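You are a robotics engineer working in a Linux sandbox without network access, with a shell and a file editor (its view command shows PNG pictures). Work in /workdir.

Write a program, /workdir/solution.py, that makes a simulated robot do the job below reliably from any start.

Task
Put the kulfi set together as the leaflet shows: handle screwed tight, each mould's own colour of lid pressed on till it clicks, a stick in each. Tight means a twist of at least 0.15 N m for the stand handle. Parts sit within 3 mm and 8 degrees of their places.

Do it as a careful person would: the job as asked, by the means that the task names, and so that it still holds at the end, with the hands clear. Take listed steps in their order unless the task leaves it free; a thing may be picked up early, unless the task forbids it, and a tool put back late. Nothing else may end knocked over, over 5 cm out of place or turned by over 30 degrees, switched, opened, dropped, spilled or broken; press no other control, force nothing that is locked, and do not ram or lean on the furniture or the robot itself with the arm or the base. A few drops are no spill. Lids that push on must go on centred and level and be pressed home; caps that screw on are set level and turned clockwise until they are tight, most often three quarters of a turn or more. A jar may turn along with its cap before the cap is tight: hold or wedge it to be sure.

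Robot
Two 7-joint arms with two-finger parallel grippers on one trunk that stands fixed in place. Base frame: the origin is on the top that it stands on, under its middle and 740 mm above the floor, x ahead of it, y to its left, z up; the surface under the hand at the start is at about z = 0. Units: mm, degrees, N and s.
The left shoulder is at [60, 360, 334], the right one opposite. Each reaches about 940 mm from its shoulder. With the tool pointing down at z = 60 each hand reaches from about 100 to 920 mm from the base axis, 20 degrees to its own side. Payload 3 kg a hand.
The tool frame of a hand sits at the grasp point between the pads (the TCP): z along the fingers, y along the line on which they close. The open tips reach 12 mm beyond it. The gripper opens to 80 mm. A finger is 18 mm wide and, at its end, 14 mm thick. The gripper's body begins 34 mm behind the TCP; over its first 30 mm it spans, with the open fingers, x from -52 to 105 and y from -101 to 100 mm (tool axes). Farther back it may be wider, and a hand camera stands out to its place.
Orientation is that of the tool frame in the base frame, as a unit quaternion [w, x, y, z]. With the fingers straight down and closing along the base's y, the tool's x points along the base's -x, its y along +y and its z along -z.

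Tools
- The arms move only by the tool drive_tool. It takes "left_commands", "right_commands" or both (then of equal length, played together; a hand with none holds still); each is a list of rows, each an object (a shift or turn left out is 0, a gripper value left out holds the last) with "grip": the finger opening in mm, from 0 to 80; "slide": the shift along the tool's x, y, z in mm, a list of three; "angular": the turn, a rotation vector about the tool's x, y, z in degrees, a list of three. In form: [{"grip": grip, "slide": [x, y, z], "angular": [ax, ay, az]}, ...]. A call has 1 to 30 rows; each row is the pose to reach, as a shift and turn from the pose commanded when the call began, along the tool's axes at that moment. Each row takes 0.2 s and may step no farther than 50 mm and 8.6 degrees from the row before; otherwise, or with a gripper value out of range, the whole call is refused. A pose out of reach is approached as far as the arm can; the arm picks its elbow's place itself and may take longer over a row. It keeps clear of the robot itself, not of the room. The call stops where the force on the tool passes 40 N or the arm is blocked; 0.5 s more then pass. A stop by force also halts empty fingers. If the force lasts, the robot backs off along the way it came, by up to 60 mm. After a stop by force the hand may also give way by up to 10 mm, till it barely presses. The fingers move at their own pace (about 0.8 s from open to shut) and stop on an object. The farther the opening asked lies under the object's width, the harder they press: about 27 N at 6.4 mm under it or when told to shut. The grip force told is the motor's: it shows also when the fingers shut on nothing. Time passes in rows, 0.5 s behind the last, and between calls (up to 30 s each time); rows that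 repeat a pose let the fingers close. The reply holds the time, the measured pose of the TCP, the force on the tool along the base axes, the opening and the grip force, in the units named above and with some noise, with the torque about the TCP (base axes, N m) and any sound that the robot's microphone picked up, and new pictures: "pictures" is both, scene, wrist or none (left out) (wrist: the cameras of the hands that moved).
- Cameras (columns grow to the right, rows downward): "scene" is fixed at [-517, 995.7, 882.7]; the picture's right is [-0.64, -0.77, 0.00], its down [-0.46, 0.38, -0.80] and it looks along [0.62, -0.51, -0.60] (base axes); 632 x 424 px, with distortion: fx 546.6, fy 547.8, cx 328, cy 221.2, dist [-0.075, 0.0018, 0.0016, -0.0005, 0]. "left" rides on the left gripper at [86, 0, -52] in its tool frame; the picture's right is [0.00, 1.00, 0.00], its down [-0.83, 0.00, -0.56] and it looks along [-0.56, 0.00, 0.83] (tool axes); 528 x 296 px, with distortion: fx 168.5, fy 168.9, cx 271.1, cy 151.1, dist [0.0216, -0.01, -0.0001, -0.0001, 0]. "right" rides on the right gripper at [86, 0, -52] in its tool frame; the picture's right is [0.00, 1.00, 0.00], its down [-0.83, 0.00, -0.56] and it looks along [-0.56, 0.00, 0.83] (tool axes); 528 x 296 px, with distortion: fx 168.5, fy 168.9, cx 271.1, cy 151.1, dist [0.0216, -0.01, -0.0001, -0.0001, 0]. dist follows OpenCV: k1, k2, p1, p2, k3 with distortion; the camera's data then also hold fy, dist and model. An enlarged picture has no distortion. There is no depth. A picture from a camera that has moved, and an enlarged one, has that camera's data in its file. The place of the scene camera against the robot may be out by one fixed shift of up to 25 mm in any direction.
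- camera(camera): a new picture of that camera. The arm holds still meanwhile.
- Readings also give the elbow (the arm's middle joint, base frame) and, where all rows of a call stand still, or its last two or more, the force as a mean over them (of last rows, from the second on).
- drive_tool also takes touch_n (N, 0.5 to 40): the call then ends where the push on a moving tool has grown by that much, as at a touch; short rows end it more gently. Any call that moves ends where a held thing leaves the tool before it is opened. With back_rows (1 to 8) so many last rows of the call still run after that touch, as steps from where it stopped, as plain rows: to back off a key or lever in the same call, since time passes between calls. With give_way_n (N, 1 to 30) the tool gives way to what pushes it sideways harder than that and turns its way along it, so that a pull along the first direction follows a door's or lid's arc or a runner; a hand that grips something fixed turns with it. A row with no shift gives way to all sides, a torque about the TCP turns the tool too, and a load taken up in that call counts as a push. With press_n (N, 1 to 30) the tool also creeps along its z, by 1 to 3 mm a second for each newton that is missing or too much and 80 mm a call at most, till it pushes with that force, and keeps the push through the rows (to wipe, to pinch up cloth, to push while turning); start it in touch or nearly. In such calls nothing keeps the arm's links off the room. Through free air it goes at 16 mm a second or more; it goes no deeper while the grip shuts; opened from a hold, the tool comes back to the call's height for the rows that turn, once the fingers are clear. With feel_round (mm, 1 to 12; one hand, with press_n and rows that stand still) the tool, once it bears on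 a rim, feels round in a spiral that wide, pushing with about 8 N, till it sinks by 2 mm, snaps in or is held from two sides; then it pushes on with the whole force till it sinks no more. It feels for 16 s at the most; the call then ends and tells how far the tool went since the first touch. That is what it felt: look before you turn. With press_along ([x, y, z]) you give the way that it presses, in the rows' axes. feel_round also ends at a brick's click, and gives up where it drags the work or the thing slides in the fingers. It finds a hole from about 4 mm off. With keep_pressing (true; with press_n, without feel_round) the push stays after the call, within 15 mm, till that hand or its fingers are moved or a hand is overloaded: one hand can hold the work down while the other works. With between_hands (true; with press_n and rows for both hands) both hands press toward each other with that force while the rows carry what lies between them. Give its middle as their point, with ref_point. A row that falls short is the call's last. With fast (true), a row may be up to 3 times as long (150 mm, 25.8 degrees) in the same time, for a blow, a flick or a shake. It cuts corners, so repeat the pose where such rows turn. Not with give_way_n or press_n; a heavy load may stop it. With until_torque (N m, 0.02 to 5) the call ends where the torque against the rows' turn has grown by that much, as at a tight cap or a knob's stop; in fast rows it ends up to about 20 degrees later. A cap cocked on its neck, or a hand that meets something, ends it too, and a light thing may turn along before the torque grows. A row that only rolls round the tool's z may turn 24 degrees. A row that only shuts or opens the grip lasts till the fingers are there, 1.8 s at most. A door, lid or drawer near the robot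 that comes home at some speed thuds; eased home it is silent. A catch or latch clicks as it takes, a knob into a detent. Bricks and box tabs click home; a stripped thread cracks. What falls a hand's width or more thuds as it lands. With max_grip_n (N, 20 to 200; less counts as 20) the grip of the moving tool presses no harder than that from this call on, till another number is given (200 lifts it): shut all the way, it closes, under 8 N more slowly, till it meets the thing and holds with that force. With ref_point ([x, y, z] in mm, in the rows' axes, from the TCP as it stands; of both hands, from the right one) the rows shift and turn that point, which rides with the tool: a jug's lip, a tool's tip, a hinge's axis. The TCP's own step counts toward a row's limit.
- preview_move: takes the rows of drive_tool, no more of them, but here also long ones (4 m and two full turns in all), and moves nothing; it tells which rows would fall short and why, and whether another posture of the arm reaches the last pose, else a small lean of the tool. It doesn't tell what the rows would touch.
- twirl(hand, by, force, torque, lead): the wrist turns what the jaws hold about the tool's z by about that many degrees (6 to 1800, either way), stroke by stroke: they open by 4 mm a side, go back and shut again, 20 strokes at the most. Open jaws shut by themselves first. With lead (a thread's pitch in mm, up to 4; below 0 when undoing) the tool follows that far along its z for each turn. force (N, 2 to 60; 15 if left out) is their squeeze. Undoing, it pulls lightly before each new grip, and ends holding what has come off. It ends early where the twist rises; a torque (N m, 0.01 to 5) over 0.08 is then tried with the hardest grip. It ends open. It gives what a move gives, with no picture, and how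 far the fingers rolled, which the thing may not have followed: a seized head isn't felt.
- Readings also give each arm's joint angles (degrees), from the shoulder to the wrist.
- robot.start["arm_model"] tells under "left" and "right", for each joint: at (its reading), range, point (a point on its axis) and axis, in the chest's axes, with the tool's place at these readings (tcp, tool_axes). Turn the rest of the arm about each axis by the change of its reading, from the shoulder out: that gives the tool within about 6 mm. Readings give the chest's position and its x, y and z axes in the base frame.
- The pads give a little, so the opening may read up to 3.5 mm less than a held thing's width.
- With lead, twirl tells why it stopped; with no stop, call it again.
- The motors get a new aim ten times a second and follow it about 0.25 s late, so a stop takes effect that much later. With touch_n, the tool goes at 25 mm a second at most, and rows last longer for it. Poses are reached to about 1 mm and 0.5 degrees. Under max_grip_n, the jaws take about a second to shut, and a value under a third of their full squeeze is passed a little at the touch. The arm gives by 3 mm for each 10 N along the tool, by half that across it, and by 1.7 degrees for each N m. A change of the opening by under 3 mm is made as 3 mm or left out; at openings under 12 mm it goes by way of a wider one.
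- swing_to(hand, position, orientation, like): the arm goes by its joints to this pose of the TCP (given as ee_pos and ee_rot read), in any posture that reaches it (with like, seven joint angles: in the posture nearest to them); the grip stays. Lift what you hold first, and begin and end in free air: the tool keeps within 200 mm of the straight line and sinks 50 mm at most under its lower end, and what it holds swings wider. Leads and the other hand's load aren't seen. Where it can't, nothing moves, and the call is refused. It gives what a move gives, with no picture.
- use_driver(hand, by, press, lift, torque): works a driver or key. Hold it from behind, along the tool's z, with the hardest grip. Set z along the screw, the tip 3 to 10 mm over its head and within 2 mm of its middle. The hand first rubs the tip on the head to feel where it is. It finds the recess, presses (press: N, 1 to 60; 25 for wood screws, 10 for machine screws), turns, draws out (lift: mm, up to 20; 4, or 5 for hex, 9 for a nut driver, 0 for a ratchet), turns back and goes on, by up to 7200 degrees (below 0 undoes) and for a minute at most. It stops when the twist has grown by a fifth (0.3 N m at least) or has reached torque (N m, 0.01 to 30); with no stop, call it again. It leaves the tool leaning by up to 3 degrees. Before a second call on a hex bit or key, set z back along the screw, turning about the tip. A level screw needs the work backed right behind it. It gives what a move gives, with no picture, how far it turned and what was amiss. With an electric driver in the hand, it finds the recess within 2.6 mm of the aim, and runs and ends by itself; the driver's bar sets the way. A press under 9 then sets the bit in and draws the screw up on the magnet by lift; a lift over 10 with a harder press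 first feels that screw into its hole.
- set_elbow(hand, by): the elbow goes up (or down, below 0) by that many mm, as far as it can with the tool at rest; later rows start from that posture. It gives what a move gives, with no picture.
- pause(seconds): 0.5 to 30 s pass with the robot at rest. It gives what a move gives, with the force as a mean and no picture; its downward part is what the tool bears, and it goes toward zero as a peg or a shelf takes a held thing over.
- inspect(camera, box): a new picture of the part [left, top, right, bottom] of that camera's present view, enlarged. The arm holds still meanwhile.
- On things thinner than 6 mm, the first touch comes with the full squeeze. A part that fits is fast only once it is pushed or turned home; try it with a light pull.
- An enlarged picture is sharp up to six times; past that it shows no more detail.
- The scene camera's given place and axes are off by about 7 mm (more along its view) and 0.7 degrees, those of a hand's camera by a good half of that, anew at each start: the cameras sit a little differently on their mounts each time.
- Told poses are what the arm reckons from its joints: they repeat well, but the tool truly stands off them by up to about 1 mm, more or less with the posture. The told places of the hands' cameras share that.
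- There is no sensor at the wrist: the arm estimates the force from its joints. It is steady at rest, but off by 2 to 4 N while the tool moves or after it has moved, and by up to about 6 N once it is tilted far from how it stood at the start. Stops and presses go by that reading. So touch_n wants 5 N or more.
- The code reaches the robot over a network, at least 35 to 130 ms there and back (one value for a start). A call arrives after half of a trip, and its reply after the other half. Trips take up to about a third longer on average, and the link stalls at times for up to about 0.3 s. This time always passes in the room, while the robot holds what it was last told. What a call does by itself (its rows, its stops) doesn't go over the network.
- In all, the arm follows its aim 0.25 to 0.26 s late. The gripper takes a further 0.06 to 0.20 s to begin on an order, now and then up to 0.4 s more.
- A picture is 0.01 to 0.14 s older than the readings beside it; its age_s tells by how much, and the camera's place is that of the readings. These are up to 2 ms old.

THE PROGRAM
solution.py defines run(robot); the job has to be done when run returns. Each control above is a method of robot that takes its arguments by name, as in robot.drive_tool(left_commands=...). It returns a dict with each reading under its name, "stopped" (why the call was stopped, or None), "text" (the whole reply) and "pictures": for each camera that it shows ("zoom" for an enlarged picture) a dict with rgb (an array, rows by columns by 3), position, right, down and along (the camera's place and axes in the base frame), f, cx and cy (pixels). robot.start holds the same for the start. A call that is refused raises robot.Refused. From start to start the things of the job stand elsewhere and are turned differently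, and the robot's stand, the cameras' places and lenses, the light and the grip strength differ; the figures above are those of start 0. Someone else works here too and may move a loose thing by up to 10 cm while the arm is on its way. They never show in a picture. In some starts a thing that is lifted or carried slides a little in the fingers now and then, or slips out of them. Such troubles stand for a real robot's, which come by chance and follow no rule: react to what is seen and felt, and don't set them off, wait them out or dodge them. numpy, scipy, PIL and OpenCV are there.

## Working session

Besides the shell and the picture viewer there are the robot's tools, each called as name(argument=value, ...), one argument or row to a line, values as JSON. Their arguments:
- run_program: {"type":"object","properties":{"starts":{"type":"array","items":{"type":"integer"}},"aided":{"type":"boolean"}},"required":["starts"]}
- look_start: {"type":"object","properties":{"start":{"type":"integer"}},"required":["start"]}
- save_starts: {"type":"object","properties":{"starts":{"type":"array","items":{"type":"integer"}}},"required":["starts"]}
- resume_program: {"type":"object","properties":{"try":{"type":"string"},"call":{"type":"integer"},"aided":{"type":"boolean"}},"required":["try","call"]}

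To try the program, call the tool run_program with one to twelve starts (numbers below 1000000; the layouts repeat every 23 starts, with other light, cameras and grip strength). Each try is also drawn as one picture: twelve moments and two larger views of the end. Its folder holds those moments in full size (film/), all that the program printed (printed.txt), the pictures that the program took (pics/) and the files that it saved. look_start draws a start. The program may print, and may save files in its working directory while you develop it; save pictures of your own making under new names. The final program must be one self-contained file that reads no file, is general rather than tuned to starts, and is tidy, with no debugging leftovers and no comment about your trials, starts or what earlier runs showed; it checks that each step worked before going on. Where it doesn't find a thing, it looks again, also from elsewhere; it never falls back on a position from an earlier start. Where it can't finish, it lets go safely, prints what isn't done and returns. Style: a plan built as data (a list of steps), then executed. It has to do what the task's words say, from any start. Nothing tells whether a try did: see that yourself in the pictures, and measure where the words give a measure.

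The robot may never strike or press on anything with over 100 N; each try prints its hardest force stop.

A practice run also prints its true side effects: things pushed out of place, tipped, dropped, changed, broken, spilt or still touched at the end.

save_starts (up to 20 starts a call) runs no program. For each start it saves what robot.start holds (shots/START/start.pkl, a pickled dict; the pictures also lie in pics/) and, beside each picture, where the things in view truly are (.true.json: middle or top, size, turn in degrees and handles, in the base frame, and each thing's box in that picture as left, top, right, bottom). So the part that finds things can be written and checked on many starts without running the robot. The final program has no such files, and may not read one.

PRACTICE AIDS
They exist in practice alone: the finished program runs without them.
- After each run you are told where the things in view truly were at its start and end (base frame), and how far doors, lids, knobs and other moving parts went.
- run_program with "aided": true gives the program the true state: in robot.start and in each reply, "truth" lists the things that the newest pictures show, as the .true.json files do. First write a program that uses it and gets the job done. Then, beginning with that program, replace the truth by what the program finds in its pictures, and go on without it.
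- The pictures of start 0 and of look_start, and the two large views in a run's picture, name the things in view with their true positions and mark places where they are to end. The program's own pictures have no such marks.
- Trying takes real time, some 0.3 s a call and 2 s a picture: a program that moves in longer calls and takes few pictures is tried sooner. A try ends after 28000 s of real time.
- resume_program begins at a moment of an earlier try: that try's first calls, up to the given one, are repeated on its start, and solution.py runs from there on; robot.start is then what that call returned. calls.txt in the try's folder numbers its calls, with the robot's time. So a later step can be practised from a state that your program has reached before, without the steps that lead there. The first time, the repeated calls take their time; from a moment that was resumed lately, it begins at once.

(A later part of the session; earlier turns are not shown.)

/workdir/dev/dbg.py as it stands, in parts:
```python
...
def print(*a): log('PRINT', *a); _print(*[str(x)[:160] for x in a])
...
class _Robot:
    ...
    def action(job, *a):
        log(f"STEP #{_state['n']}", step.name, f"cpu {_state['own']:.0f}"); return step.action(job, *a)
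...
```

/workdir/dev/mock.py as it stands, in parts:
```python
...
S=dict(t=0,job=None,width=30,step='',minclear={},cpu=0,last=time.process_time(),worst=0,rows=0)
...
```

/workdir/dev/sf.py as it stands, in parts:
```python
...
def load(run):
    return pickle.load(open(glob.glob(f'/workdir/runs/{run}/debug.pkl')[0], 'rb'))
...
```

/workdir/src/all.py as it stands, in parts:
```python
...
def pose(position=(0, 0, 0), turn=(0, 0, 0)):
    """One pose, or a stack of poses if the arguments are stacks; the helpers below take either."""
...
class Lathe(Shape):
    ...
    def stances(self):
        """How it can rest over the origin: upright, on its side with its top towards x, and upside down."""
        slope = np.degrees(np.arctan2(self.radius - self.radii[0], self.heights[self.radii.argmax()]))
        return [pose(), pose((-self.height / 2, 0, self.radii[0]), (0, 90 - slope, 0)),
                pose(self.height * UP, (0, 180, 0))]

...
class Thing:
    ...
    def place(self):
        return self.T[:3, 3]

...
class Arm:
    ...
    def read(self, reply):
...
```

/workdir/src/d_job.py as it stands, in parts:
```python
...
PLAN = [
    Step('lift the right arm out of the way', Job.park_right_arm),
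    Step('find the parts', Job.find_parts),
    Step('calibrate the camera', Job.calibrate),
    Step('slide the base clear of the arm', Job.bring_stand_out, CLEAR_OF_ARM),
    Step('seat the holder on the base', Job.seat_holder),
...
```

```bash
cd /workdir && mkdir -p old/final1 && cp solution.py old/final1/solution.py && cp src/*.py old/final1/ && md5sum solution.py && dev/build 99 && cat src/c_arm.py
```

```text
977f7442f511b8612865525a97c08a04  solution.py
1834 src/all.py
# -------------------------------------------------------------------------------------- the arm

def hand_pose(place, yaw, roll=0.0, tilt=0.0):
    """The fingers point down; with a tilt above zero, the camera's side of the hand is lifted."""
    return pose(place) @ spin(yaw) @ spin(roll, AHEAD) @ spin(180 + tilt, LEFT)


def polar(T):
    """Azimuth, radius and height about the shoulder; then yaw against the azimuth, roll and tilt."""
    out, (x_up, y_up, z_up) = T[..., :3, 3] - SHOULDER, T[..., 2, :3].T
    yaw = wrapped(bearing(T[..., :3, 1]) - 90 - bearing(out), -45)
    roll, tilt = np.degrees([np.arctan2(y_up, np.hypot(x_up, z_up)), np.arctan2(x_up, -z_up)])
    return np.stack([bearing(out), norm(out[..., :2], axis=-1), T[..., 2, 3], yaw, roll, tilt], -1)


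def from_polar(course):
    azimuth, radius, height, yaw, roll, tilt = np.transpose(course)
    place = SHOULDER * (1, 1, 0) + radius[..., None] * direction(azimuth)
    return raised(hand_pose(place, azimuth + yaw, roll, tilt), height)


def eased(steps):
    """Shares of a way that takes so many full steps, with a gentle start and stop."""
    count = int(np.ceil(steps)) + 2
    speeds = np.minimum(np.minimum(np.arange(count) + 1, count - np.arange(count)), 3)
    return np.cumsum(speeds) / speeds.sum()


def effort(poses, step=42.0):
    """The rows that it takes to get to each pose of a finely drawn path."""
    shifts = norm(np.diff(poses[:, :3, 3], axis=0), axis=1)
    turns = np.degrees(norm(np.diff(poses[:, :3, :3], axis=0), axis=(1, 2)) / np.sqrt(2))
    return np.r_[0, np.cumsum(np.maximum(shifts / step, turns / 7.5) + 1e-6)]


def paced(poses, step=42.0):
    """The poses, one a row, that follow a finely drawn path."""
    rows = effort(poses, step)
    wanted = rows[-1] * eased(rows[-1])
    return list(from_polar(np.transpose([np.interp(wanted, rows, column) for column in polar(poses).T])))


def sweep(start, end, step=42.0):
    """Poses from start to end, in an arc about the shoulder."""
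    return paced(from_polar(np.linspace(polar(start), polar(end), 30)), step)


def handy(T):
    """Whether the fingers point downward enough for the arm to work so."""
    roll, tilt = polar(T).T[4:]
    return (abs(roll) < 28) & (-55 < tilt) & (tilt < 68)


def behind_fingers(T, distance):
    return T[..., :3, 3] - distance * T[..., :3, 2]


def behind_pole(T):
    """Whether the hand's body has gone past the gap between the arm's foot and the pole."""
    return bearing(behind_fingers(T, 150) - SHOULDER) < bearing(-SHOULDER)


def shoulder_to_wrist(T):
    """Roughly where the wrist is, with the elbow up. It stands off the hand's axis."""
    axis, heel = T[..., :3, 2], behind_fingers(T, 207) - SHOULDER
    to_elbow = 300 * UP - heel
    return heel + 88 * unit(to_elbow - (to_elbow * axis).sum(-1, keepdims=True) * axis)


def wrist_bend(T):
    """Roughly how far the hand is bent inward from the forearm. Below zero the wrist tends to flip over."""
    wrist = shoulder_to_wrist(T)
    span = norm(wrist, axis=-1, keepdims=True)
    corner = np.arccos(np.clip((span ** 2 + FOREARM ** 2 - UPPER_ARM ** 2) / (2 * span * FOREARM), -1, 1))
    slope = np.arcsin(wrist[..., 2:] / span) - corner - np.radians(12)
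    inward = np.sin(slope) * direction(bearing(wrist)) - np.cos(slope) * UP
    return np.degrees(np.arcsin((inward * T[..., :3, 2]).sum(-1)))


def leeway(T):
    """Roughly how far the elbow and the wrist's roll are from their limits, and the hand from the other arm."""
    span = norm(shoulder_to_wrist(T), axis=-1)
    roll = wrapped(bearing(T[..., :3, 1]) - 90 - bearing(behind_fingers(T, 207) - SHOULDER), -45)
    apart = np.min([norm(behind_fingers(T, back) - SHOULDER * (1, -1, 1), axis=-1) for back in (60, 130, 207)], 0)
    return np.min([span - 218, 690 - span, 3 * (roll + 170), 3 * (80 - roll), (apart - 182) / 2], 0)


class Arm:
    """Drives one arm by absolute poses. `aim` is the pose commanded, `pose` the one measured."""

    def __init__(self, robot, side):
        self.robot, self.side, self.clicks = robot, side, 0
        self.load = self.hold = self.width = None  # what it carries, its pose in the hand, its width there
        self.read(robot.start)
        self.aim, self.adrift = self.pose, True
        self.lens, self.mount, self.table = robot.start['pictures'][side], np.eye(4), None
        self.in_hand = inv(self.pose) @ View(self.lens, self.mount, np.eye(4), self.gap).told

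    def read(self, reply):
        w, x, y, z = reply[f'{self.side}_ee_rot']
        self.pose = pose(reply[f'{self.side}_ee_pos'], Rotation.from_quat((x, y, z, w)).as_rotvec(degrees=True))
        self.gap, self.joints = reply[f'{self.side}_finger_gap'], reply[f'{self.side}_joint angles']
        self.twist, self.elbow = reply[f'{self.side}_wrist_torque'][2], reply[f'{self.side}_elbow'][2]
        self.clicks += 'snap' in reply.get('text', '')
        if self.load:
            self.load.T = self.pose @ self.hold
        return reply.get('stopped')

    def rows(self, path):
        rows, last = [], np.zeros(3)
        for T in path:
            step = inv(self.aim) @ T
            turn = Rotation.from_matrix(step[:3, :3]).as_rotvec(degrees=True)
            last = min(turn, turn - 360 * unit(turn), key=lambda option: norm(option - last))
            rows.append({'slide': step[:3, 3].tolist(), 'angular': last.tolist()})
        return rows

    def can_follow(self, path):
        rows = self.rows(path)[::-(len(path) // 30 + 1)][::-1]
        return 'fall short' not in self.robot.preview_move(**{f'{self.side}_commands': rows})['text']

    def drive(self, path, **options):
        """Follow the poses, one a row. Returns why the arm stopped early, or None."""
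        while len(path):
            rows = self.rows(path[:30])
            jumps = norm(np.diff([row['angular'] for row in rows], axis=0), axis=1) > 8.5
            rows = rows[:jumps.argmax() + 1] if jumps.any() else rows
            stopped = self.read(self.robot.drive_tool(**{f'{self.side}_commands': rows}, **options))
            self.aim, path = path[len(rows) - 1], path[len(rows):]
            if stopped or norm(self.aim[:3, 3] - self.pose[:3, 3]) > 12:
                self.aim, self.adrift = self.pose, True
                return stopped or 'fell short'
        return None

    def follow(self, path):
        stopped = self.drive(path)
        if stopped:
            raise Trouble(f'the arm stopped: {stopped}')

    def move(self, goal, step=42.0):
        self.follow(sweep(self.aim, goal, step))

    def push_down(self, goal, heights, force):
        """Go straight down through the heights over the goal till the force is felt. Returns the height reached."""
        stopped = self.drive(raised(goal, heights), touch_n=force)
        height = self.pose[2, 3] - goal[2, 3]
        if stopped:
            self.aim = raised(goal, height)
        return height

    def descend(self, goal, entry, end):
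        """Feel the way down to `end` mm over the goal; slowly at `entry`, where things meet, and near the end."""
        heights = [entry + 5]
        while heights[-1] > end:
            heights.append(max(end, heights[-1] - (4.5 if end + 18 < heights[-1] < entry - 6 else 1.5)))
        self.move(raised(goal, heights[0]), 20)
        return self.push_down(goal, heights, 7)

    def grip(self, gap, **options):
        """Returns why the fingers stopped early, or None."""
        stopped = self.read(self.robot.drive_tool(**{f'{self.side}_commands': [{'grip': gap}]}, **options))
        if stopped:
            self.aim, self.adrift = self.pose, True
        return stopped

    def holds(self, width):
        return -4.5 < self.gap - width < 2.5

    def swing(self, goal, joints):
        """Go by the joints, into the posture nearest to these angles."""
        x, y, z, w = Rotation.from_matrix(goal[:3, :3]).as_quat().tolist()
        stopped = self.read(self.robot.swing_to(hand=self.side, position=goal[:3, 3].tolist(), orientation=[w, x, y, z],
                                                like=[float(angle) for angle in joints]))
        self.aim, self.adrift = self.pose if stopped else goal, bool(stopped)

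    def settle(self):
        """Lift an elbow that has sagged, and undo what stops have left between the arm's own aim and ours."""
        if self.elbow < 570:
            self.read(self.robot.set_elbow(hand=self.side, by=150))
        if self.adrift or norm(self.aim[:3, 3] - self.pose[:3, 3]) > 1.5:
            self.swing(self.aim, self.joints)

    def view(self, picture):
        return View(picture, self.mount, self.in_hand, self.gap, self.table)

    def look(self):
        return self.view(self.robot.camera(camera=self.side)['pictures'][self.side])

    def look_at(self, things, margin=12):
        """An enlarged picture that holds the things."""
        wide = self.view(self.lens)
        wide.camera = self.pose @ self.in_hand @ self.mount
        pixels = wide.project(np.concatenate([thing.skin for thing in things]))
        low = np.clip(pixels.min(0) - margin, 0, wide.size - 50)
        high = np.clip(pixels.max(0) + margin, low + 50, wide.size)
        reply = self.robot.inspect(camera=self.side, box=[int(edge) for edge in (*low, *high)])
        return self.view(reply['pictures']['zoom'])


# ------------------------------------------------------------------------------------- planning

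# A pose that the hand can come down to, or to `rise` over it; `turn` tells which of a part's equal poses it serves.
Way = namedtuple('Way', 'cost T rise turn gap grip thing', defaults=[0, None, None, None, None])


def ranked(ways):
    return sorted(ways, key=lambda way: way.cost)


def varied(ways, failed):
    """The ways in their order, but for those much like an earlier one; those like a failed one come last."""
    def among(way, others):
        return any(norm((way.T - other.T) * (1, 1, 1, 0.01)) < 0.3 for other in others)

    taken, last = [], []
    for way in ways:
        if among(way, failed):
            last.append(way)
        elif not among(way, taken):
            taken.append(way)
            yield way
    yield from last


class Room:
    """A map of how high things stand, grown by several margins. It tells how low the hand may go."""
    CELL, CORNER, SIZE = 1.5, np.array([-300, -500]), np.array([900, 1070])
    MARGINS, PRICES = (1.5, 4.5, 9, 18), np.array([9, 4, 1.5, 0])

    def __init__(self, things):
        points, heights = np.concatenate([thing.skin for thing in things]), np.full(self.SIZE, -99, np.float32)
        np.maximum.at(heights.ravel(), self.cells(points), points[:, 2].astype(np.float32))
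        self.maps = [np.maximum(cv2.dilate(heights, disc(margin / self.CELL)) + margin, 1).ravel()
                     for margin in self.MARGINS]

    def cells(self, points):
        i, j = (np.clip((points[..., k] - self.CORNER[k]) / self.CELL, 0, self.SIZE[k] - 1).astype(int) for k in (0, 1))
        return i * self.SIZE[1] + j

    def floor(self, poses, skin):
        """For each margin and pose, how far the skin would have to be raised; below zero if it may be lowered."""
        points = moved(poses, skin)
        cells, heights = self.cells(points), points[..., 2].astype(np.float32)
        return np.array([(layer[cells] - heights).max(1) for layer in self.maps])

    def ways(self, frame, turns, hand, gap, slack, hover, sight):
        """Of the poses frame @ turns @ hand, those that can be had to within `slack`, the cheapest first.

        The hand comes straight down from `hover` over them, where its camera should see the point `sight`.
        """
        poses = frame @ turns @ hand
        yaw, roll, tilt = polar(poses).T[3:]
        reach = np.minimum(leeway(poses), leeway(raised(poses, hover)))
        costs = np.maximum(0, 25 - reach) / 6 + abs(yaw + 10) / 80 + abs(roll) / 3 + abs(tilt) / 12
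        costs += 4 * behind_pole(poses) + 8 * ramp(wrist_bend(poses), 10, -10)
        keep = (reach >= 0) & handy(poses)
        slack, poses, turns, costs = (slack + 0 * costs)[keep], poses[keep], turns[keep], costs[keep]
        rises = np.maximum(self.floor(poses, hand_skin(round(gap))), 0)
        prices = np.where(rises <= slack, self.PRICES[:, None] + 4 * rises / (slack + 1), np.inf)
        lines = sight + np.linspace(0.15, 1, 40)[:, None] * (moved(raised(poses, hover), EYE[None]) - sight)
        costs += prices.min(0) + 5 * (self.maps[1][self.cells(lines)] > lines[..., 2]).any(1)
        rises = rises[prices.argmin(0), np.arange(len(poses))]
        return ranked(Way(*way, gap) for way in zip(costs, poses, rises, turns) if way[0] < np.inf)

    def route(self, start, goal, gap, load=None, sag=0):
        """The cheapest of several ways up, across and down, or None.

        A load (its skin in the tool's frame) is carried low, so that a slip does it no harm, with room to `sag`.
        The arm cuts corners, so the way stays level for a stretch before and after a thing, and is slow where tight.
        """
        a, b, t, laden = polar(start), polar(goal), np.linspace(0, 1, 60), load is not None
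        per_mm, hump = np.array([np.degrees(2 / (a[1] + b[1])), 1]), np.sin(np.pi * t)
        aside = unit(((b - a)[:2] / per_mm + (0.01, 0))[::-1] * (-1, 1)) * per_mm
        bulges = (0, 50, -50, 110, -110, 180, -180) if laden else (0, 110, -110)
        least, best = np.inf, None
        for bulge, turned in itertools.product(bulges, (t, ramp(t, 0, 0.5), ramp(t, 0.5, 1))):
            course = a + (b - a) * np.c_[t, t, 0 * t, turned, turned, turned]
            course[:, :2] += bulge * np.outer(hump, aside)
            if course[:, 1].min() < min(141, a[1], b[1]) - 1:
                continue
            level = from_polar(course)
            travel = 42 * effort(level)
            floors = np.maximum(self.floor(level, hand_skin(round(gap))),
                                self.floor(level, load) + sag if laden else (b[2] - a[2]) * t)
            floors[:, [0, -1]] = np.maximum(floors[:, [0, -1]], (0, b[2] - a[2]))
            drops = (1.0 if laden else 0.6) * np.maximum(0, abs(travel - travel[:, None]) - 30)
            clearances = zip((45, 15, 0), (14, 28, 42), floors[1:])
            for (price, step, floor), arch in itertools.product(clearances, (0, 70, 140)):
                across = raised(level, (floor - drops).max(1) + arch * hump)
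                poses = np.array([start, *across, goal])
                heights = np.maximum(0, poses[1:, 2, 3] - min(a[2], b[2]))
                cost = price + np.diff(effort(poses)) @ (1 + laden * heights / 40)
                if cost < least and heights.max() < 380 and leeway(across[1:-1]).min() >= min(0, 1.2 * leeway(start)):
                    least, best, pace = cost, across, step
        if best is None:
            return None
        up, down = (sweep(*ends, 20 if laden else 42) if abs(ends[0][2, 3] - ends[1][2, 3]) > 0.5 else [ends[1]]
                    for ends in ((start, best[0]), (best[-1], goal)))
        return up + paced(best, pace) + down

    def routes(self, start, goal, *hand):
        """The direct route and, near the pole, one that passes high through the gap there; None for a blocked one."""
        yield self.route(start, goal, *hand)
        if min(polar(start)[0], polar(goal)[0]) < -60:
            first, last = (from_polar((-137 if behind_pole(T) else -62, 210, 335, np.clip(polar(T)[3], -135, 45), 0, 0))
                           for T in (start, goal))
            there, back = self.route(start, first, *hand), self.route(last, goal, *hand)
            yield there and back and there + sweep(first, last, 28) + back
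```

run_program(
  starts=[31337],
)

```text
start 31337: the program ran to its end; ended at 1063 s after 622 calls; force stops 0; side effects: none; picture: runs/041_start31337/film.png
truly, at the start (base frame, mm): kulfi stand base middle [356.0, 349.0, 37.0], turned -126.0 degrees; mould holder middle [459.0, 152.0, 11.0], turned -120.0 degrees; kulfi mould middle [412.0, 576.0, 43.0], turned -144.0 degrees; bamboo stick middle [112.0, 219.0, 67.0], turned -147.0 degrees; kulfi mould middle [460.0, 509.0, 43.0], turned -120.0 degrees; bamboo stick middle [84.0, 201.0, 67.0], turned -147.0 degrees; kulfi mould middle [564.0, 529.0, 43.0], turned -129.0 degrees; bamboo stick middle [55.0, 182.0, 67.0], turned -147.0 degrees; kulfi mould middle [710.0, 392.0, 43.0], turned -138.0 degrees; bamboo stick middle [26.0, 164.0, 67.0], turned -147.0 degrees; kulfi mould middle [618.0, 616.0, 43.0], turned -107.0 degrees; bamboo stick middle [-2.0, 146.0, 67.0], turned -147.0 degrees; kulfi mould middle [649.0, 466.0, 43.0], turned -102.0 degrees; bamboo stick middle [-31.0, 127.0, 67.0], turned -147.0 degrees; stand handle middle [489.0, 568.0, 44.0], turned -154.0 degrees; mould lid middle [215.0, 227.0, 10.0], turned -148.0 degrees
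truly, at the end (base frame, mm): kulfi stand base middle [446.0, 323.0, 37.0], turned -130.0 degrees; mould holder middle [447.0, 323.0, 55.0], turned -70.0 degrees; kulfi mould middle [481.0, 366.0, 49.0], turned 169.0 degrees; bamboo stick middle [391.0, 334.0, 73.0], turned 180.0 degrees; kulfi mould middle [466.0, 271.0, 49.0], turned -154.0 degrees; bamboo stick middle [427.0, 375.0, 73.0], turned 2.0 degrees; kulfi mould middle [391.0, 333.0, 49.0], turned -152.0 degrees; bamboo stick middle [482.0, 367.0, 73.0], turned -51.0 degrees; kulfi mould middle [410.0, 281.0, 49.0], turned 152.0 degrees; bamboo stick middle [500.0, 312.0, 73.0], turned -29.0 degrees; kulfi mould middle [427.0, 376.0, 49.0], turned -142.0 degrees; bamboo stick middle [466.0, 271.0, 73.0], turned -31.0 degrees; kulfi mould middle [500.0, 313.0, 49.0], turned -71.0 degrees; bamboo stick middle [410.0, 281.0, 73.0], turned -114.0 degrees; stand handle middle [446.0, 323.0, 110.0], turned -159.0 degrees; mould lid middle [410.0, 281.0, 91.0], turned 152.0 degrees
The kulfi set is put together.
```

```bash
cd /workdir && cat dev/sc_resume.py; echo ------; cat dev/mock.py; echo ------; cat dev/mockall; echo -----; grep -n "PRINT" runs/041_start31337/log.txt
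```

```text
# scenario: go on from a saved stock.  RESUME = (run, stock index, first step name)
def SCENARIO(plan):
    def restore(job):
        run, k, _ = RESUME
        St = pickle.load(open(f'/workdir/runs/{run}/debug.pkl', 'rb'))['stocks'][k]
        arm = job.arm; arm.mount = St['mount']
        job.overview = Overview([View(p, arm.mount, arm.in_hand, g) for p, g in St['views']]); arm.table = job.overview.table
        things = [Thing(*t) for t in St['things'][len(FIXTURES):]]
        job.leaflet, job.block, job.stand['base'] = things[:3]
        for t in things[3:]:
            off = t.place - job.stand['base'].place
            if norm(off[:2]) < 65 and t.place[2] > 4.5 and lean(t.T) < 10:
                seat = round(bearing(moved(inv(job.stand['holder'].T), t.place)) / 60) % 6 if 'holder' in job.stand else 0
                job.stand[t.kind if t.kind in ('holder', 'handle') else (t.kind, seat)] = t
            else: job.loose.append(t)
        job.calibrated = True
        log('restored', list(job.stand), [str(t) for t in job.loose])
    first = [s.name for s in plan].index(RESUME[2])
    return [Step('restore', restore)] + plan[first:]
_Job_init = Job.__init__
def _init(job, robot):
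    robot.start = dict(robot.pause(seconds=0.5), pictures=robot.camera(camera='left')['pictures']); _Job_init(job, robot)
Job.__init__ = _init
------
"""mock.py start [seed] : run the job's logic on a perfect robot (seed: scatter strays)"""
import os, sys, pickle, time, glob; sys.path.insert(0,'/workdir/src'); sys.path.insert(0,'/workdir/dev')
import numpy as np, all as M
from all import *
np.set_printoptions(precision=0, suppress=True, linewidth=220)
N=int(sys.argv[1]); seed=int(sys.argv[2]) if len(sys.argv)>2 else 0; verbose=len(sys.argv)>3
start=pickle.load(open(f'/workdir/shots/{N}/start.pkl','rb'))
new=glob.glob(f'/workdir/runs/02[023]_start{N}/debug.pkl')
if new: St=pickle.load(open(new[0],'rb'))['stocks'][1]; V=St['views']; MOUNT=St['mount']
else: V=pickle.load(open(glob.glob(f'/workdir/runs/01[56]_start{N}/views.pkl')[0],'rb')); MOUNT=np.eye(4)
LAG=float(os.environ.get('LAG',0.4))
class Refused(Exception): pass
S=dict(t=0,job=None,width=30,step='',minclear={},cpu=0,last=time.process_time(),worst=0,rows=0)
class Robot:
    Refused=Refused
    def __init__(s):
        s.start=start; s.T={}; s.gap={}
        for side in('left','right'):
            w,x,y,z=start[side+'_ee_rot']; s.T[side]=pose(start[side+'_ee_pos'],Rotation.from_quat((x,y,z,w)).as_rotvec(degrees=True)); s.gap[side]=80
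        s.in_hand=Arm(s,'left').in_hand
    def reply(s,stopped=None,text=''):
        d=time.process_time()-S['last']; S['cpu']+=d; S['t']+=d
        if d>S['worst']: S['worst']=d; S['worst_at']=S['step']
        r=dict(stopped=stopped,text=text)
        for side in s.T:
            x,y,z,w=Rotation.from_matrix(s.T[side][:3,:3]).as_quat()
            r.update({side+'_ee_pos':s.T[side][:3,3].tolist(),side+'_ee_rot':[w,x,y,z],side+'_finger_gap':s.gap[side],side+'_joint angles':[0]*7,side+'_wrist_torque':[0,0,0],side+'_elbow':[0,0,640]})
        C=s.T['left']@s.in_hand; p=dict(start['pictures']['left'],right=C[:3,0],down=C[:3,1],along=C[:3,2],position=C[:3,3]); r['pictures']=dict(left=p,zoom=p)
        S['last']=time.process_time(); return r
    def check(s,T):
        job=S['job']; pts=moved(T,hand_skin(round(s.gap['left']))[::2]); load=job.arm.load
        for th in job.things():
            if norm(th.middle-T[:3,3])>400 or S.get('sliding') and th in job.stand.values(): continue
            for name,p in (('hand',pts),('load',moved(T@job.arm.hold,load.shape.skin[:200]) if load else None)):
                if p is None or th is load: continue
                d=th.distance(p).min()
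                if d<0.5:
                    key=(S['step'],name,str(th)); S['minclear'][key]=min(S['minclear'].get(key,9),d)
    def drive_tool(s,left_commands=None,right_commands=None,**o):
        t0=time.process_time()
        side='left' if left_commands else 'right'; rows=left_commands or right_commands; A=s.T[side]; last=np.eye(4); assert 1<=len(rows)<=30
        stopped=None; lag=A
        for row in rows:
            if 'grip' in row:
                assert 0<=row['grip']<=80
                s.gap[side]=row['grip'] or S['width']; S['t']+=1; continue
            D=pose(row['slide'],row['angular']); d=inv(last)@D; last=D
            assert norm(d[:3,3])<=50 and np.degrees(Rotation.from_matrix(d[:3,:3]).magnitude())<=8.6,(d,S['step'])
            prev=s.T[side]; s.T[side]=A@D; S['t']+=0.2; S['rows']+=1
            if side=='left':
                def mix(P,Q,f): return pose(P[:3,3]+f*(Q-P)[:3,3],(Rotation.from_matrix(P[:3,:3])*Rotation.from_rotvec(f*Rotation.from_matrix(P[:3,:3].T@Q[:3,:3]).as_rotvec())).as_rotvec(degrees=True))
                for f in (0.5,1): lag=mix(lag,mix(prev,s.T[side],f),LAG); (f==1 or norm(d[:3,3])>15) and s.check(lag)
                if leeway(s.T[side])<-3: S['minclear'][(S['step'],'reach','')]=leeway(s.T[side])
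            if 'until_torque' in o and S['job'].turned+np.degrees(Rotation.from_matrix(D[:3,:3]).magnitude())>1480: stopped='torque'; break
        S['t']+=0.6; S['last']+=time.process_time()-t0
        return s.reply(stopped)
    def preview_move(s,left_commands):
        assert len(left_commands)<=30
        return s.reply()
    def swing_to(s,hand,position,orientation,like):
        w,x,y,z=orientation; s.T[hand]=pose(position,Rotation.from_quat((x,y,z,w)).as_rotvec(degrees=True)); S['t']+=1; return s.reply()
    def camera(s,camera): return s.reply()
    def inspect(s,camera,box): return s.reply()
def push_down(self,goal,heights,force):
    heights=np.array(heights); keep=heights[heights>0.01]
    if heights.min()<=0: keep=np.r_[keep,0]
    self.drive(raised(goal,keep),touch_n=force); self.clicks+=force>=20
    return keep[-1]
Arm.push_down=push_down
look_round=Job.look_round
def lr(self,stations):
    look_round(self,stations); return [View(v[0],MOUNT,self.arm.in_hand,80) for v in V] if stations is STATIONS else []
Job.look_round=lr
Job.measure=lambda *a,**k:True; View.shade=lambda s,t:1.0
M.fit=lambda v,t,*a:(1.0,t.T)
M.solve_mount=lambda s:(MOUNT,0)
Job.check_stock=lambda s:None; Job.search=lambda s,d:None
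go=Job.go
def g(self,ways,hover=0):
    if verbose and isinstance(ways,list): L=ways
    else: L=[]
    S['carry']=True
    try: w=go(self,ways,hover); S['carry']=False
    except NoWay:
        S['carry']=False
        if verbose: print('   at',polar(self.arm.aim),'load',self.arm.load,len(L),'ways')
        for x in L[:6]: print('    ',x.thing and x.thing.middle,polar(x.T),f'{x.cost:.0f} lee {leeway(x.T):.0f} {leeway(raised(x.T,hover)):.0f}')
        raise
    STATS['bent']+=wrist_bend(w.T)<-3
    S['width']=w.grip.width if w.grip else 30 if not self.arm.load else self.arm.width
    if verbose: print('    go',polar(w.T),f'cost {w.cost:.1f} rise {w.rise:.1f}',w.grip and detours(w.thing.kind,w.grip),f"t={S['t']:.0f}")
    return w
Job.go=g
sd=Job.set_down
def set_down(self,avoid=()):
    sd(self,avoid); th=self.loose[-1]; STATS['set']+=1
    if verbose: print('   set down',th,th.middle,round(lean(th.T)))
Job.set_down=set_down
rng=np.random.default_rng(seed); LOST=[]; P=float(os.environ.get('P',0.35)) if seed else 0; STATS=Counter()
follow=Arm.follow
def fo(self,path):
    job=S['job']
    if self.load and len(path)>12 and S.get('carry') and rng.random()<P and STATS[S['step']]<2:
        STATS[S['step']]+=1
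        k=rng.integers(1,len(path)); follow(self,path[:k]); th=self.load; c=th.middle
        for n in range(3000):
            k={'stick':1,'holder':0}.get(th.kind, rng.choice(3,p={'lid':(.4,.25,.35),'mould':(.1,.85,.05),'handle':(.1,.85,.05),'stick':(0,1,0),'holder':(1,0,0)}[th.kind]))
            th.T=pose(c*(1,1,0)+np.r_[rng.normal(0,(15 if k!=1 else 45)+n/20,2),0],(0,0,rng.uniform(0,360)))@th.shape.stances[k]
            if distance_to(job.things(),th.skin).min()>0.5 and job.overview.on_table(th.middle[None])[0]: break
        th.stray=True; LOST.append(th); self.load=None; robot.gap['left']=0; self.gap=0; STATS['slips']+=1
        near=sorted(job.things(),key=lambda t:t.distance(th.skin).min())[:2]
        S['stray']=f"{th} {th.middle} stance {k} head {round(th.heading)} r={norm((th.middle-SHOULDER)[:2]):.0f} near {[(t.kind,round(t.distance(th.skin).min())) for t in near]}"
        if verbose: print('  slip',S['stray'])
        raise Trouble('slip')
    follow(self,path)
Arm.follow=fo
def search(s,d): s.loose+=LOST; LOST.clear()
Job.search=search
mr=Job.make_room
def make_room(s,th):
    STATS['room']+=1
    if verbose: print('  make room',th)
    mr(s,th)
Job.make_room=make_room
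ss=Job.slide_stand
def slide(s,*a):
    S['sliding']=True; STATS['slide']+=1
    try: ss(s,*a)
    finally: S['sliding']=False
Job.slide_stand=slide
robot=Robot(); job=S['job']=Job(robot)
if os.environ.get('F'):
    for step in PLAN[:3]: step.action(job)
    st=pickle.load(open(os.environ['F'],'rb')); job.leaflet,job.block,job.stand,job.loose=st[:4]; P=0; verbose=True
    step=[s for s in PLAN if s.name==(st[7] if len(st)>7 else os.environ['STEP'])][0]
    print([(str(t),t.middle,round(lean(t.T))) for t in job.loose if t.stray]); step.action(job,*step.arguments); sys.exit()
for step in PLAN:
    S['step']=step.name; others=0
    if verbose: print(step.name)
    for failures in range(20):
        try:
            if failures: job.recover()
            step.action(job,*step.arguments); break
        except Trouble as e:
            if str(e)=='slip': continue
            others+=1
            if verbose: print('  trouble',e)
            if others==2:
                print('FAIL',N,seed,step.name,'|',e,'|',S.get('stray')); STATS['fail']+=1
                pickle.dump((job.leaflet,job.block,job.stand,job.loose,job.arm.load,job.arm.hold,job.arm.aim,step.name),open(f'/tmp/fail_{N}_{seed}_{STATS["fail"]}.pkl','wb'))
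                th=job.arm.load or [t for t in job.loose if t.stray][-1]; job.arm.load=None
                if th in job.loose: job.loose.remove(th)
                th.T=next(job.free_spots(th.middle,60,()))@th.shape.stances[th.kind=='stick']; job.loose.append(th)
                job.arm.aim=robot.T['left']=from_polar(STATIONS[2])
            if others==4: print('GIVE UP',N,seed,step.name,e); sys.exit()
    if 'calibrate' in step.name and job.missing(): print('missing',job.missing())
bad={k:round(float(v),1) for k,v in S['minclear'].items() if not (k[1]=='load' and (v>-3.5 or 'press' in k[0] and 'mould' in k[2] and v>-10.2 or 'put a' in k[0] and k[2]=='block' or 'put a' in k[0] and k[2].split()[0]==PATTERN[int(k[0][-1])-1] or 'seat the' in k[0] and k[2]=='base' or 'start the' in k[0] and k[2] in ('base','holder'))) and not (k[1]=='hand' and k[2] in('handle',) and 'handle' in k[0]) and not (k[1]=='hand' and k[2] in('base','holder') and 'slide' in k[0]) and not (k[1]=='hand' and k[2]=='handle' and v>-4)}
print(N,f"t={S['t']:.0f} cpu={S['cpu']:.0f} worst {S['worst']:.1f} at {S['worst_at']} rows {S['rows']} stand {job.stand['base'].place}",{k:STATS[k] for k in('slips','set','room','slide','fail','bent')},bad)
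------
#!/bin/bash
# mockall seed starts...
cd /workdir; s=$1; shift; printf '%s\n' "$@" | OMP_NUM_THREADS=1 xargs -P 2 -I{} sh -c "python3 dev/mock.py {} $s > /tmp/mock_{}.txt 2>&1"; for n in "$@"; do tail -${TAIL:-12} /tmp/mock_$n.txt | cut -c1-500; done
-----
336:1063 PRINT The kulfi set is put together.
```

```bash
cd /workdir && python3 - <<'EOF'
import json,glob,os,numpy as np
np.set_printoptions(precision=2,suppress=True)
for k in (417,446,465,471,484,528,534,549,593,642,648,658,665,675,691,708,753,759,770,816,822,833):
    j=json.load(open(f'runs/040_start31337/pics/{k:03d}_zoom.json'))
    print(k, {a:(np.round(b,2).tolist() if a in('position','along','right') else None) for a,b in j.items() if a in('position','along','right')}, [a for a in j if a not in('position','along','right','down')][:8] if k==417 else '')
EOF
sed -n '/^def hand_skin/,/^def /p' src/a_geometry.py src/b_vision.py; grep -n "FIXTURES" -A3 src/a_geometry.py | head -30
```

```text
417 {'position': [225.3, 90.1, 137.3], 'right': [0.74, -0.67, 0.0], 'along': [-0.38, -0.42, -0.83]} ['f', 'cx', 'cy', 'age_s']
446 {'position': [78.7, 38.4, 215.4], 'right': [0.79, 0.61, 0.0], 'along': [0.2, -0.26, -0.94]} 
465 {'position': [202.3, -36.9, 68.1], 'right': [-0.35, -0.94, 0.01], 'along': [-0.88, 0.32, -0.34]} 
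471 {'position': [202.4, -39.7, 34.1], 'right': [-0.37, -0.93, 0.01], 'along': [-0.88, 0.35, -0.34]} 
484 {'position': [188.9, 54.4, 74.2], 'right': [0.92, 0.38, -0.0], 'along': [0.36, -0.87, -0.34]} 
528 {'position': [205.9, 61.7, 74.3], 'right': [0.9, 0.39, -0.21], 'along': [0.32, -0.89, -0.33]} 
534 {'position': [209.1, 53.8, 36.4], 'right': [0.89, 0.4, -0.21], 'along': [0.32, -0.89, -0.33]} 
549 {'position': [345.9, 9.4, 73.9], 'right': [0.43, -0.9, 0.0], 'along': [-0.85, -0.4, -0.34]} 
593 {'position': [208.4, 34.0, 145.1], 'right': [0.98, 0.22, -0.0], 'along': [0.12, -0.56, -0.82]} 
642 {'position': [319.3, -11.4, 72.8], 'right': [0.4, -0.92, -0.0], 'along': [-0.86, -0.37, -0.34]} 
648 {'position': [317.5, -12.1, 31.8], 'right': [0.4, -0.92, -0.0], 'along': [-0.86, -0.37, -0.34]} 
658 {'position': [197.6, 32.4, 148.0], 'right': [0.92, 0.39, 0.0], 'along': [0.17, -0.39, -0.91]} 
665 {'position': [198.1, 31.3, 107.8], 'right': [0.92, 0.39, 0.0], 'along': [0.17, -0.39, -0.91]} 
675 {'position': [197.8, 32.1, 147.2], 'right': [0.92, 0.39, -0.0], 'along': [0.17, -0.39, -0.9]} 
691 {'position': [197.8, 32.0, 147.8], 'right': [0.92, 0.39, 0.0], 'along': [0.17, -0.39, -0.9]} 
708 {'position': [197.8, 31.9, 147.3], 'right': [0.92, 0.39, 0.0], 'along': [0.17, -0.39, -0.91]} 
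753 {'position': [225.1, 70.5, 73.7], 'right': [0.91, 0.41, 0.0], 'along': [0.38, -0.86, -0.34]} 
759 {'position': [228.8, 68.0, 33.1], 'right': [0.92, 0.38, 0.0], 'along': [0.36, -0.87, -0.34]} 
770 {'position': [337.9, -97.4, 74.1], 'right': [-0.57, -0.82, -0.0], 'along': [-0.77, 0.53, -0.34]} 
816 {'position': [359.2, -69.2, 74.2], 'right': [-0.57, -0.82, -0.0], 'along': [-0.77, 0.53, -0.34]} 
822 {'position': [359.1, -65.7, 34.8], 'right': [-0.55, -0.83, -0.0], 'along': [-0.78, 0.52, -0.34]} 
833 {'position': [232.2, 55.3, 138.0], 'right': [0.95, 0.3, -0.0], 'along': [0.17, -0.54, -0.83]} 
def hand_skin(gap):
    """Points on the fingers and a little outside the rest of the hand, in the tool's frame."""
    body = [solid.surface(spacing, 3) for solid, spacing in zip(PALM + [CAMERA], (6, 6, 16, 6))]
    return np.concatenate([finger.surface(5) for finger in fingers(gap)] + body)


def distance_to(solids, points):
282:FIXTURES = [Thing(kind, pose((60, y, 0))) for kind in ('arm foot', 'arm heel') for y in (360, -360)]
283:FIXTURES += [Thing(kind, pose()) for kind in ('pole', 'pole bar', 'pole socket')]
284-PALM = [Prism([(-17, -34), (17, -34), (22, -60), (30, -90), (30, -110), (-30, -110), (-30, -90), (-22, -60)],
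285-              -101, 101),
286-        box(-52, -28, -15, 15, -82, -42), box(-50, 50, -50, 50, -265, -110)]
```

```bash
cd /workdir && cat > dev/mlid.py <<'EOF'
"""mlid.py N x y [stance] : mock with the yellow lid moved"""
import sys,re
src=open('/workdir/dev/mock.py').read()
head=src[:src.index("if os.environ.get('F'):")]
N,x,y=sys.argv[1:4]; stance=int(sys.argv[4]) if len(sys.argv)>4 else 0
sys.argv=['mock',N]
exec(head)
for step in PLAN:
    S['step']=step.name
    if step.name=='press a yellow lid on mould 3': break
    step.action(job,*step.arguments)
pickle.dump((job.leaflet,job.block,job.stand,job.loose,job.arm.aim),open(f'/tmp/state_{N}.pkl','wb'))
print([(str(t),t.middle) for t in job.loose if t.kind=='lid'])
lid=min((t for t in job.loose if (t.kind,t.colour)==('lid','yellow')),key=lambda t:norm(t.place[:2]-(float(x),float(y))))
lid.T=pose((float(x),float(y),0))@lid.shape.stances[stance]; lid.stray=True
verbose=True
step.action(job,*step.arguments)
EOF
ls runs/02[023]_start11/debug.pkl; time python3 dev/mlid.py 11 122 -18; python3 - <<'EOF'
import json,numpy as np
for k in (417,446,449,452,455,465):
    j=json.load(open(f'/workdir/runs/040_start31337/pics/{k:03d}_zoom.json')); p=np.array(j['position']); a=np.array(j['along']); print(k,(p+a*(10-p[2])/a[2]).round())
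EOF
```

```text
runs/022_start11/debug.pkl
[('pink lid', array([84., 60., 10.])), ('yellow lid', array([168.,  30.,  10.])), ('green lid', array([252., 126.,  10.])), ('yellow lid', array([147., 123.,  10.]))]
    go [-81. 383.  17. -99.   0. -27.] cost 44.0 rise 0.0 1 t=581
    go [-76. 437.  18. -84.  -0. -27.] cost 3.2 rise 0.0 None t=595
   set down yellow lid [168. -63.  10.] 0
    go [-76. 437.  25.   0.   0.  -0.] cost 4.3 rise 0.0 0 t=607
    go [ -4. 441. 107. -20.   0.  -0.] cost 4.1 rise 0.0 None t=622
417 [167.  25.  10.]
446 [123. -18.  10.]
449 [120. -20.  10.]
452 [ 92. -20.  10.]
455 [86. 10. 10.]
465 [50. 19. 10.]
real	0m41.003s
user	0m49.812s
sys	0m1.008s
```

```bash
cd /workdir && time python3 dev/mlid.py 11 109 -3
```

```text
[('pink lid', array([84., 60., 10.])), ('yellow lid', array([168.,  30.,  10.])), ('green lid', array([252., 126.,  10.])), ('yellow lid', array([147., 123.,  10.]))]
    go [ -82.  366.   17. -122.    0.  -36.] cost 49.0 rise 4.5 1 t=581
    go [-76. 437.  23. -84.  -0. -36.] cost 3.9 rise 0.0 None t=595
   set down yellow lid [168. -63.  10.] 0
    go [-76. 437.  25.  -0.   0.  -0.] cost 4.3 rise 0.0 0 t=607
    go [ -4. 441. 107. -20.   0.   0.] cost 4.1 rise 0.0 None t=622
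real	0m38.092s
user	0m47.099s
sys	0m0.795s
```

```bash
cd /workdir && sed -n '/^class View/,/^class Overview/p' src/b_vision.py
```

```text
class View:
    """A picture of the hand's camera, with the hand as it was when the picture was taken."""

    def __init__(self, picture, mount, in_hand, gap, table=None):
        self.picture, self.gap, self.table, self.matches = picture, round(gap), table, {}
        self.told = np.eye(4)
        self.told[:3] = np.transpose([picture[key] for key in ('right', 'down', 'along', 'position')])
        self.camera, self.hand = self.told @ mount, self.told @ inv(in_hand)
        self.size = np.array(picture['rgb'].shape[1::-1])

    def image(self):
        return cv2.GaussianBlur(self.picture['rgb'].astype(np.float32), (0, 0), 0.7)

    def match(self, colour):
        """How well each pixel matches the colour (0 to 1)."""
        if colour not in self.matches:
            self.matches[colour] = colour_map(self.image, self.table, colour)
        return self.matches[colour]

    def free(self):
        """The part of the picture that the hand leaves free."""
        u, v = np.meshgrid(*(np.arange(4, side, 8) for side in self.size))
        free = self.in_sight(self.eye + 240 * self.rays(u.ravel(), v.ravel())).reshape(u.shape)
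        return cv2.resize(cv2.erode(free.astype(np.float32), None), self.size.tolist())

    @property
    def eye(self):
        return self.camera[:3, 3]

    def rays(self, u, v):
        lens = self.picture
        return unit(np.stack([u - lens['cx'], v - lens['cy'], lens['f'] + 0 * u], -1)) @ self.camera[:3, :3].T

    def project(self, points):
        x, y, z = np.moveaxis(moved(inv(self.camera), points), -1, 0)
        x, y, lens = x / np.maximum(z, 1), y / np.maximum(z, 1), self.picture
        if 'dist' in lens:
            r2 = np.minimum(x * x + y * y, 4)
            stretch = 1 + r2 * (lens['dist'][0] + r2 * lens['dist'][1])
            x, y = x * stretch, y * stretch
        pixels = np.stack([lens['f'] * x + lens['cx'], lens.get('fy', lens['f']) * y + lens['cy']], -1)
        return np.where(z[..., None] > 1, pixels, -10)

    def shows(self, points):
        pixels = self.project(points)
        return ((pixels > 3) & (pixels < self.size - 4)).all(-1)

    def sample(self, points, image, border=cv2.BORDER_CONSTANT):
        """The image's values at a 2-D array of points."""
        return cv2.remap(image, self.project(points).astype(np.float32), None, cv2.INTER_LINEAR, borderMode=border)

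    def tinted(self, points, colour):
        """The picture's colours at the points, and a weight that is 1 where they match the given one."""
        image = np.dstack([self.image, self.match(colour)])
        values = self.sample(points, image, cv2.BORDER_REPLICATE)
        return values[..., :3], 0.3 + 0.7 * values[..., 3]

    def in_sight(self, points, owners=(), others=()):
        """Which points are not hidden by the hand, by the things that they lie on, or by others."""
        span = norm(self.eye - points, axis=1, keepdims=True)
        steps = np.minimum(np.r_[1:6, 7:span.max():3], span - 20)
        rays = points[:, None] + steps[..., None] * unit(self.eye - points)[:, None]
        clear = distance_to(fingers(self.gap) + PALM[:1], moved(inv(self.hand), rays)) > 1.5
        clear &= distance_to(owners, rays) > -0.3
        for other in others:
            if other.distance(rays[::4, ::4]).min() < 20:
                clear &= other.distance(rays) > 1.2
        return clear.all(1)

    def shade(self, stick):
        """The brightness at the mouth of a stick's hole against that round it; not a number if it is hidden."""
        mouth = moved(stick.T, 33 * UP)
        if not (self.shows(mouth) and self.in_sight(mouth[None]).all()):
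            return np.nan
        circles = mouth + np.multiply.outer((1.5, 10), direction(np.arange(0, 360, 30)))
        inner, outer = np.median(self.sample(circles, self.image).mean(-1), 1)
        return inner / (outer + 1)

    def outline(self, thing, others):
        """The visible edge points of a thing, and for each the direction across its edge."""
        points, tangents = thing.edges(self.eye)
        keep = self.shows(points) & self.in_sight(points, [thing], others)
        return points[keep], unit(np.cross(tangents, self.eye - points))[keep]

    def contrast(self, points, normals, colour):
        """How much of an edge of that colour the picture has at each point (0 to 1)."""
        (left, left_weight), (right, right_weight) = (self.tinted(points + s * normals, colour) for s in (-0.9, 0.9))
        difference = norm(left - right, axis=-1)
        return difference / (difference + 15) * np.maximum(left_weight, right_weight)

    def snap(self, points, normals, colour, reach):
        """How far along each normal the picture has its edge, and how sure that is (0 to 1)."""
        step = 0.1
        offsets = np.arange(-reach - 1, reach + 1.01, step)
        colours, weights = self.tinted(points[:, None] + offsets[:, None] * normals[:, None], colour)
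        slope = norm(gaussian_filter1d(colours, 0.25 / step, axis=1, order=1), axis=2) / step
        peak = slope[:, 10:-10].argmax(1) + 10
        before, top, after = (slope[np.arange(len(peak)), peak + k] for k in (-1, 0, 1))
        fraction = np.clip((before - after) / np.minimum(before - 2 * top + after, -1e-6) / 2, -1, 1)
        faint = 6 if colour == 'black' else 12
        sure = top ** 2 / (top ** 2 + faint ** 2) * (top >= np.maximum(before, after)) * weights.max(1)
        return offsets[peak] + step * fraction, sure


def fit(views, thing, others, frame, search, spread):
    """The pose near the thing's at which its edges lie on the pictures', led by the share of edges that do.

    `search` and `spread` each hold three shifts along and three turns about the axes of `frame`:
    how far to search, and how far the thing is likely to be off.
    """
    def outlines(by):
        trial = Thing(thing.kind, frame @ pose(by[:3], by[3:]) @ inv(frame) @ thing.T)
        found = [(view, *view.outline(trial, others)) for view in views]
        return trial.T, [outline for outline in found if len(outline[1]) >= 12]

    def in_frame(found):
        _, points, normals = zip(*found)
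        return moved(inv(frame), np.concatenate(points)), np.concatenate(normals) @ frame[:3, :3]

    _, seen = outlines(np.zeros(6))
    if not seen:
        return 0.0, thing.T
    levers = [1, 1, 1] + [np.radians(norm(np.cross(e, in_frame(seen)[0]), axis=1).max()) for e in np.eye(3)]
    ranges = [np.linspace(-s, s, 2 * int(np.ceil(s * lever / 1.5)) + 1) for s, lever in zip(search, levers)]
    trials = np.array(list(itertools.product(*ranges)))
    scores = []
    for batch in np.array_split(trials, len(trials) // 800 + 1):
        shifts, score = frame @ pose(batch[:, :3], batch[:, 3:]) @ inv(frame), 0
        for view, points, normals in seen:
            few = slice(None, None, len(points) // 150 + 1)
            score += view.contrast(moved(shifts, points[few]), normals[few], thing.colour).mean(1) / len(seen)
        scores.append(score)
    doubt = 0.004 * norm(trials / spread, axis=1)
    by = trials[(np.concatenate(scores) - doubt).argmax()]

    for reach in (1.2, 0.8, 0.6):
        _, seen = outlines(by)
        if not seen:
            return 0.0, thing.T
        offsets, sure = np.hstack([view.snap(points, normals, thing.colour, reach) for view, points, normals in seen])
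        points, normals = in_frame(seen)
        slopes = np.c_[normals, np.radians(np.cross(points - by[:3], normals))]
        stiffness, change = 1 / np.square(spread), np.zeros(6)
        for _ in range(6):
            misfit = offsets - slopes @ change
            weights = sure / (1 + (misfit / (reach / 3)) ** 2) * 600 / len(points)
            change = np.linalg.solve(slopes.T * weights @ slopes + np.diag(stiffness),
                                     slopes.T * weights @ offsets - stiffness * by)
        by = by + change
    quality = (sure * (abs(offsets - slopes @ change) < 0.35)).mean()
    return quality, frame @ pose(by[:3], by[3:]) @ inv(frame) @ thing.T


def solve_mount(sightings):
    """The camera's offset from its told pose, and the misfit left, from (view, pose) pairs of one standing holder."""
    seen = []
    for view, T in sightings:
        points, normals = view.outline(Thing('holder', T), [])
        offsets, sure = view.snap(points, normals, 'white', 0.6)
        rays = points + offsets[:, None] * normals - view.eye
        planes = unit(np.cross(rays, np.cross(normals, rays))) @ view.camera[:3, :3]
        seen.append((view.told, moved(inv(T), points), planes * sure[:, None]))

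    def misfit(x):
        mount, T = pose(x[:3], x[3:6]), sightings[0][1] @ pose(x[6:9], x[9:])
        gaps = [(moved(inv(told @ mount) @ T, points) * planes).sum(1) for told, points, planes in seen]
        return np.concatenate(gaps + [0.05 * x[:3], 0.3 * x[3:6], np.full(10, 0.15 * T[2, 3])])

    result = least_squares(misfit, np.zeros(12), loss='soft_l1', f_scale=0.2)
    return pose(result.x[:3], result.x[3:6]), np.quantile(abs(result.fun), 0.9)


def colour_map(image, table, colour):
    """How well each pixel matches a colour (0 to 1), judged against the table's colour."""
    red, green, blue = np.moveaxis(np.log((image + 8) / (table + 8)), -1, 0)
    u, v, light = red - green, blue - green, (red + green + blue) / 3
    yellow, plain = ramp(0.25 * light - v, 0.27, 0.38) * ramp(u, -0.4, -0.25), ramp(abs(u + v), 0.22, 0.12)
    return {
        'pink': ramp(u + v, 0.12, 0.24),
        'green': ramp(u, -0.3, -0.5) * ramp(u + v, -0.3, -0.5),
        'yellow': yellow,
        'white': ramp(v - u, 0.16, 0.28) * ramp(light, -0.1, 0.2) * plain,
        'black': ramp(light, 0.15, -0.1) * ramp(v - u - 0.4 * light, 0.26, 0.38) * plain,
        'wood': ramp(0.4 * light - v, 0.1, 0.2) * ramp(u, -0.2, -0.12) * (1 - yellow),
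        'table': ramp(abs(u), 0.16, 0.1) * ramp(abs(v - 0.2 * light), 0.14, 0.08),
    }[colour].astype(np.float32)


class Overview:
```

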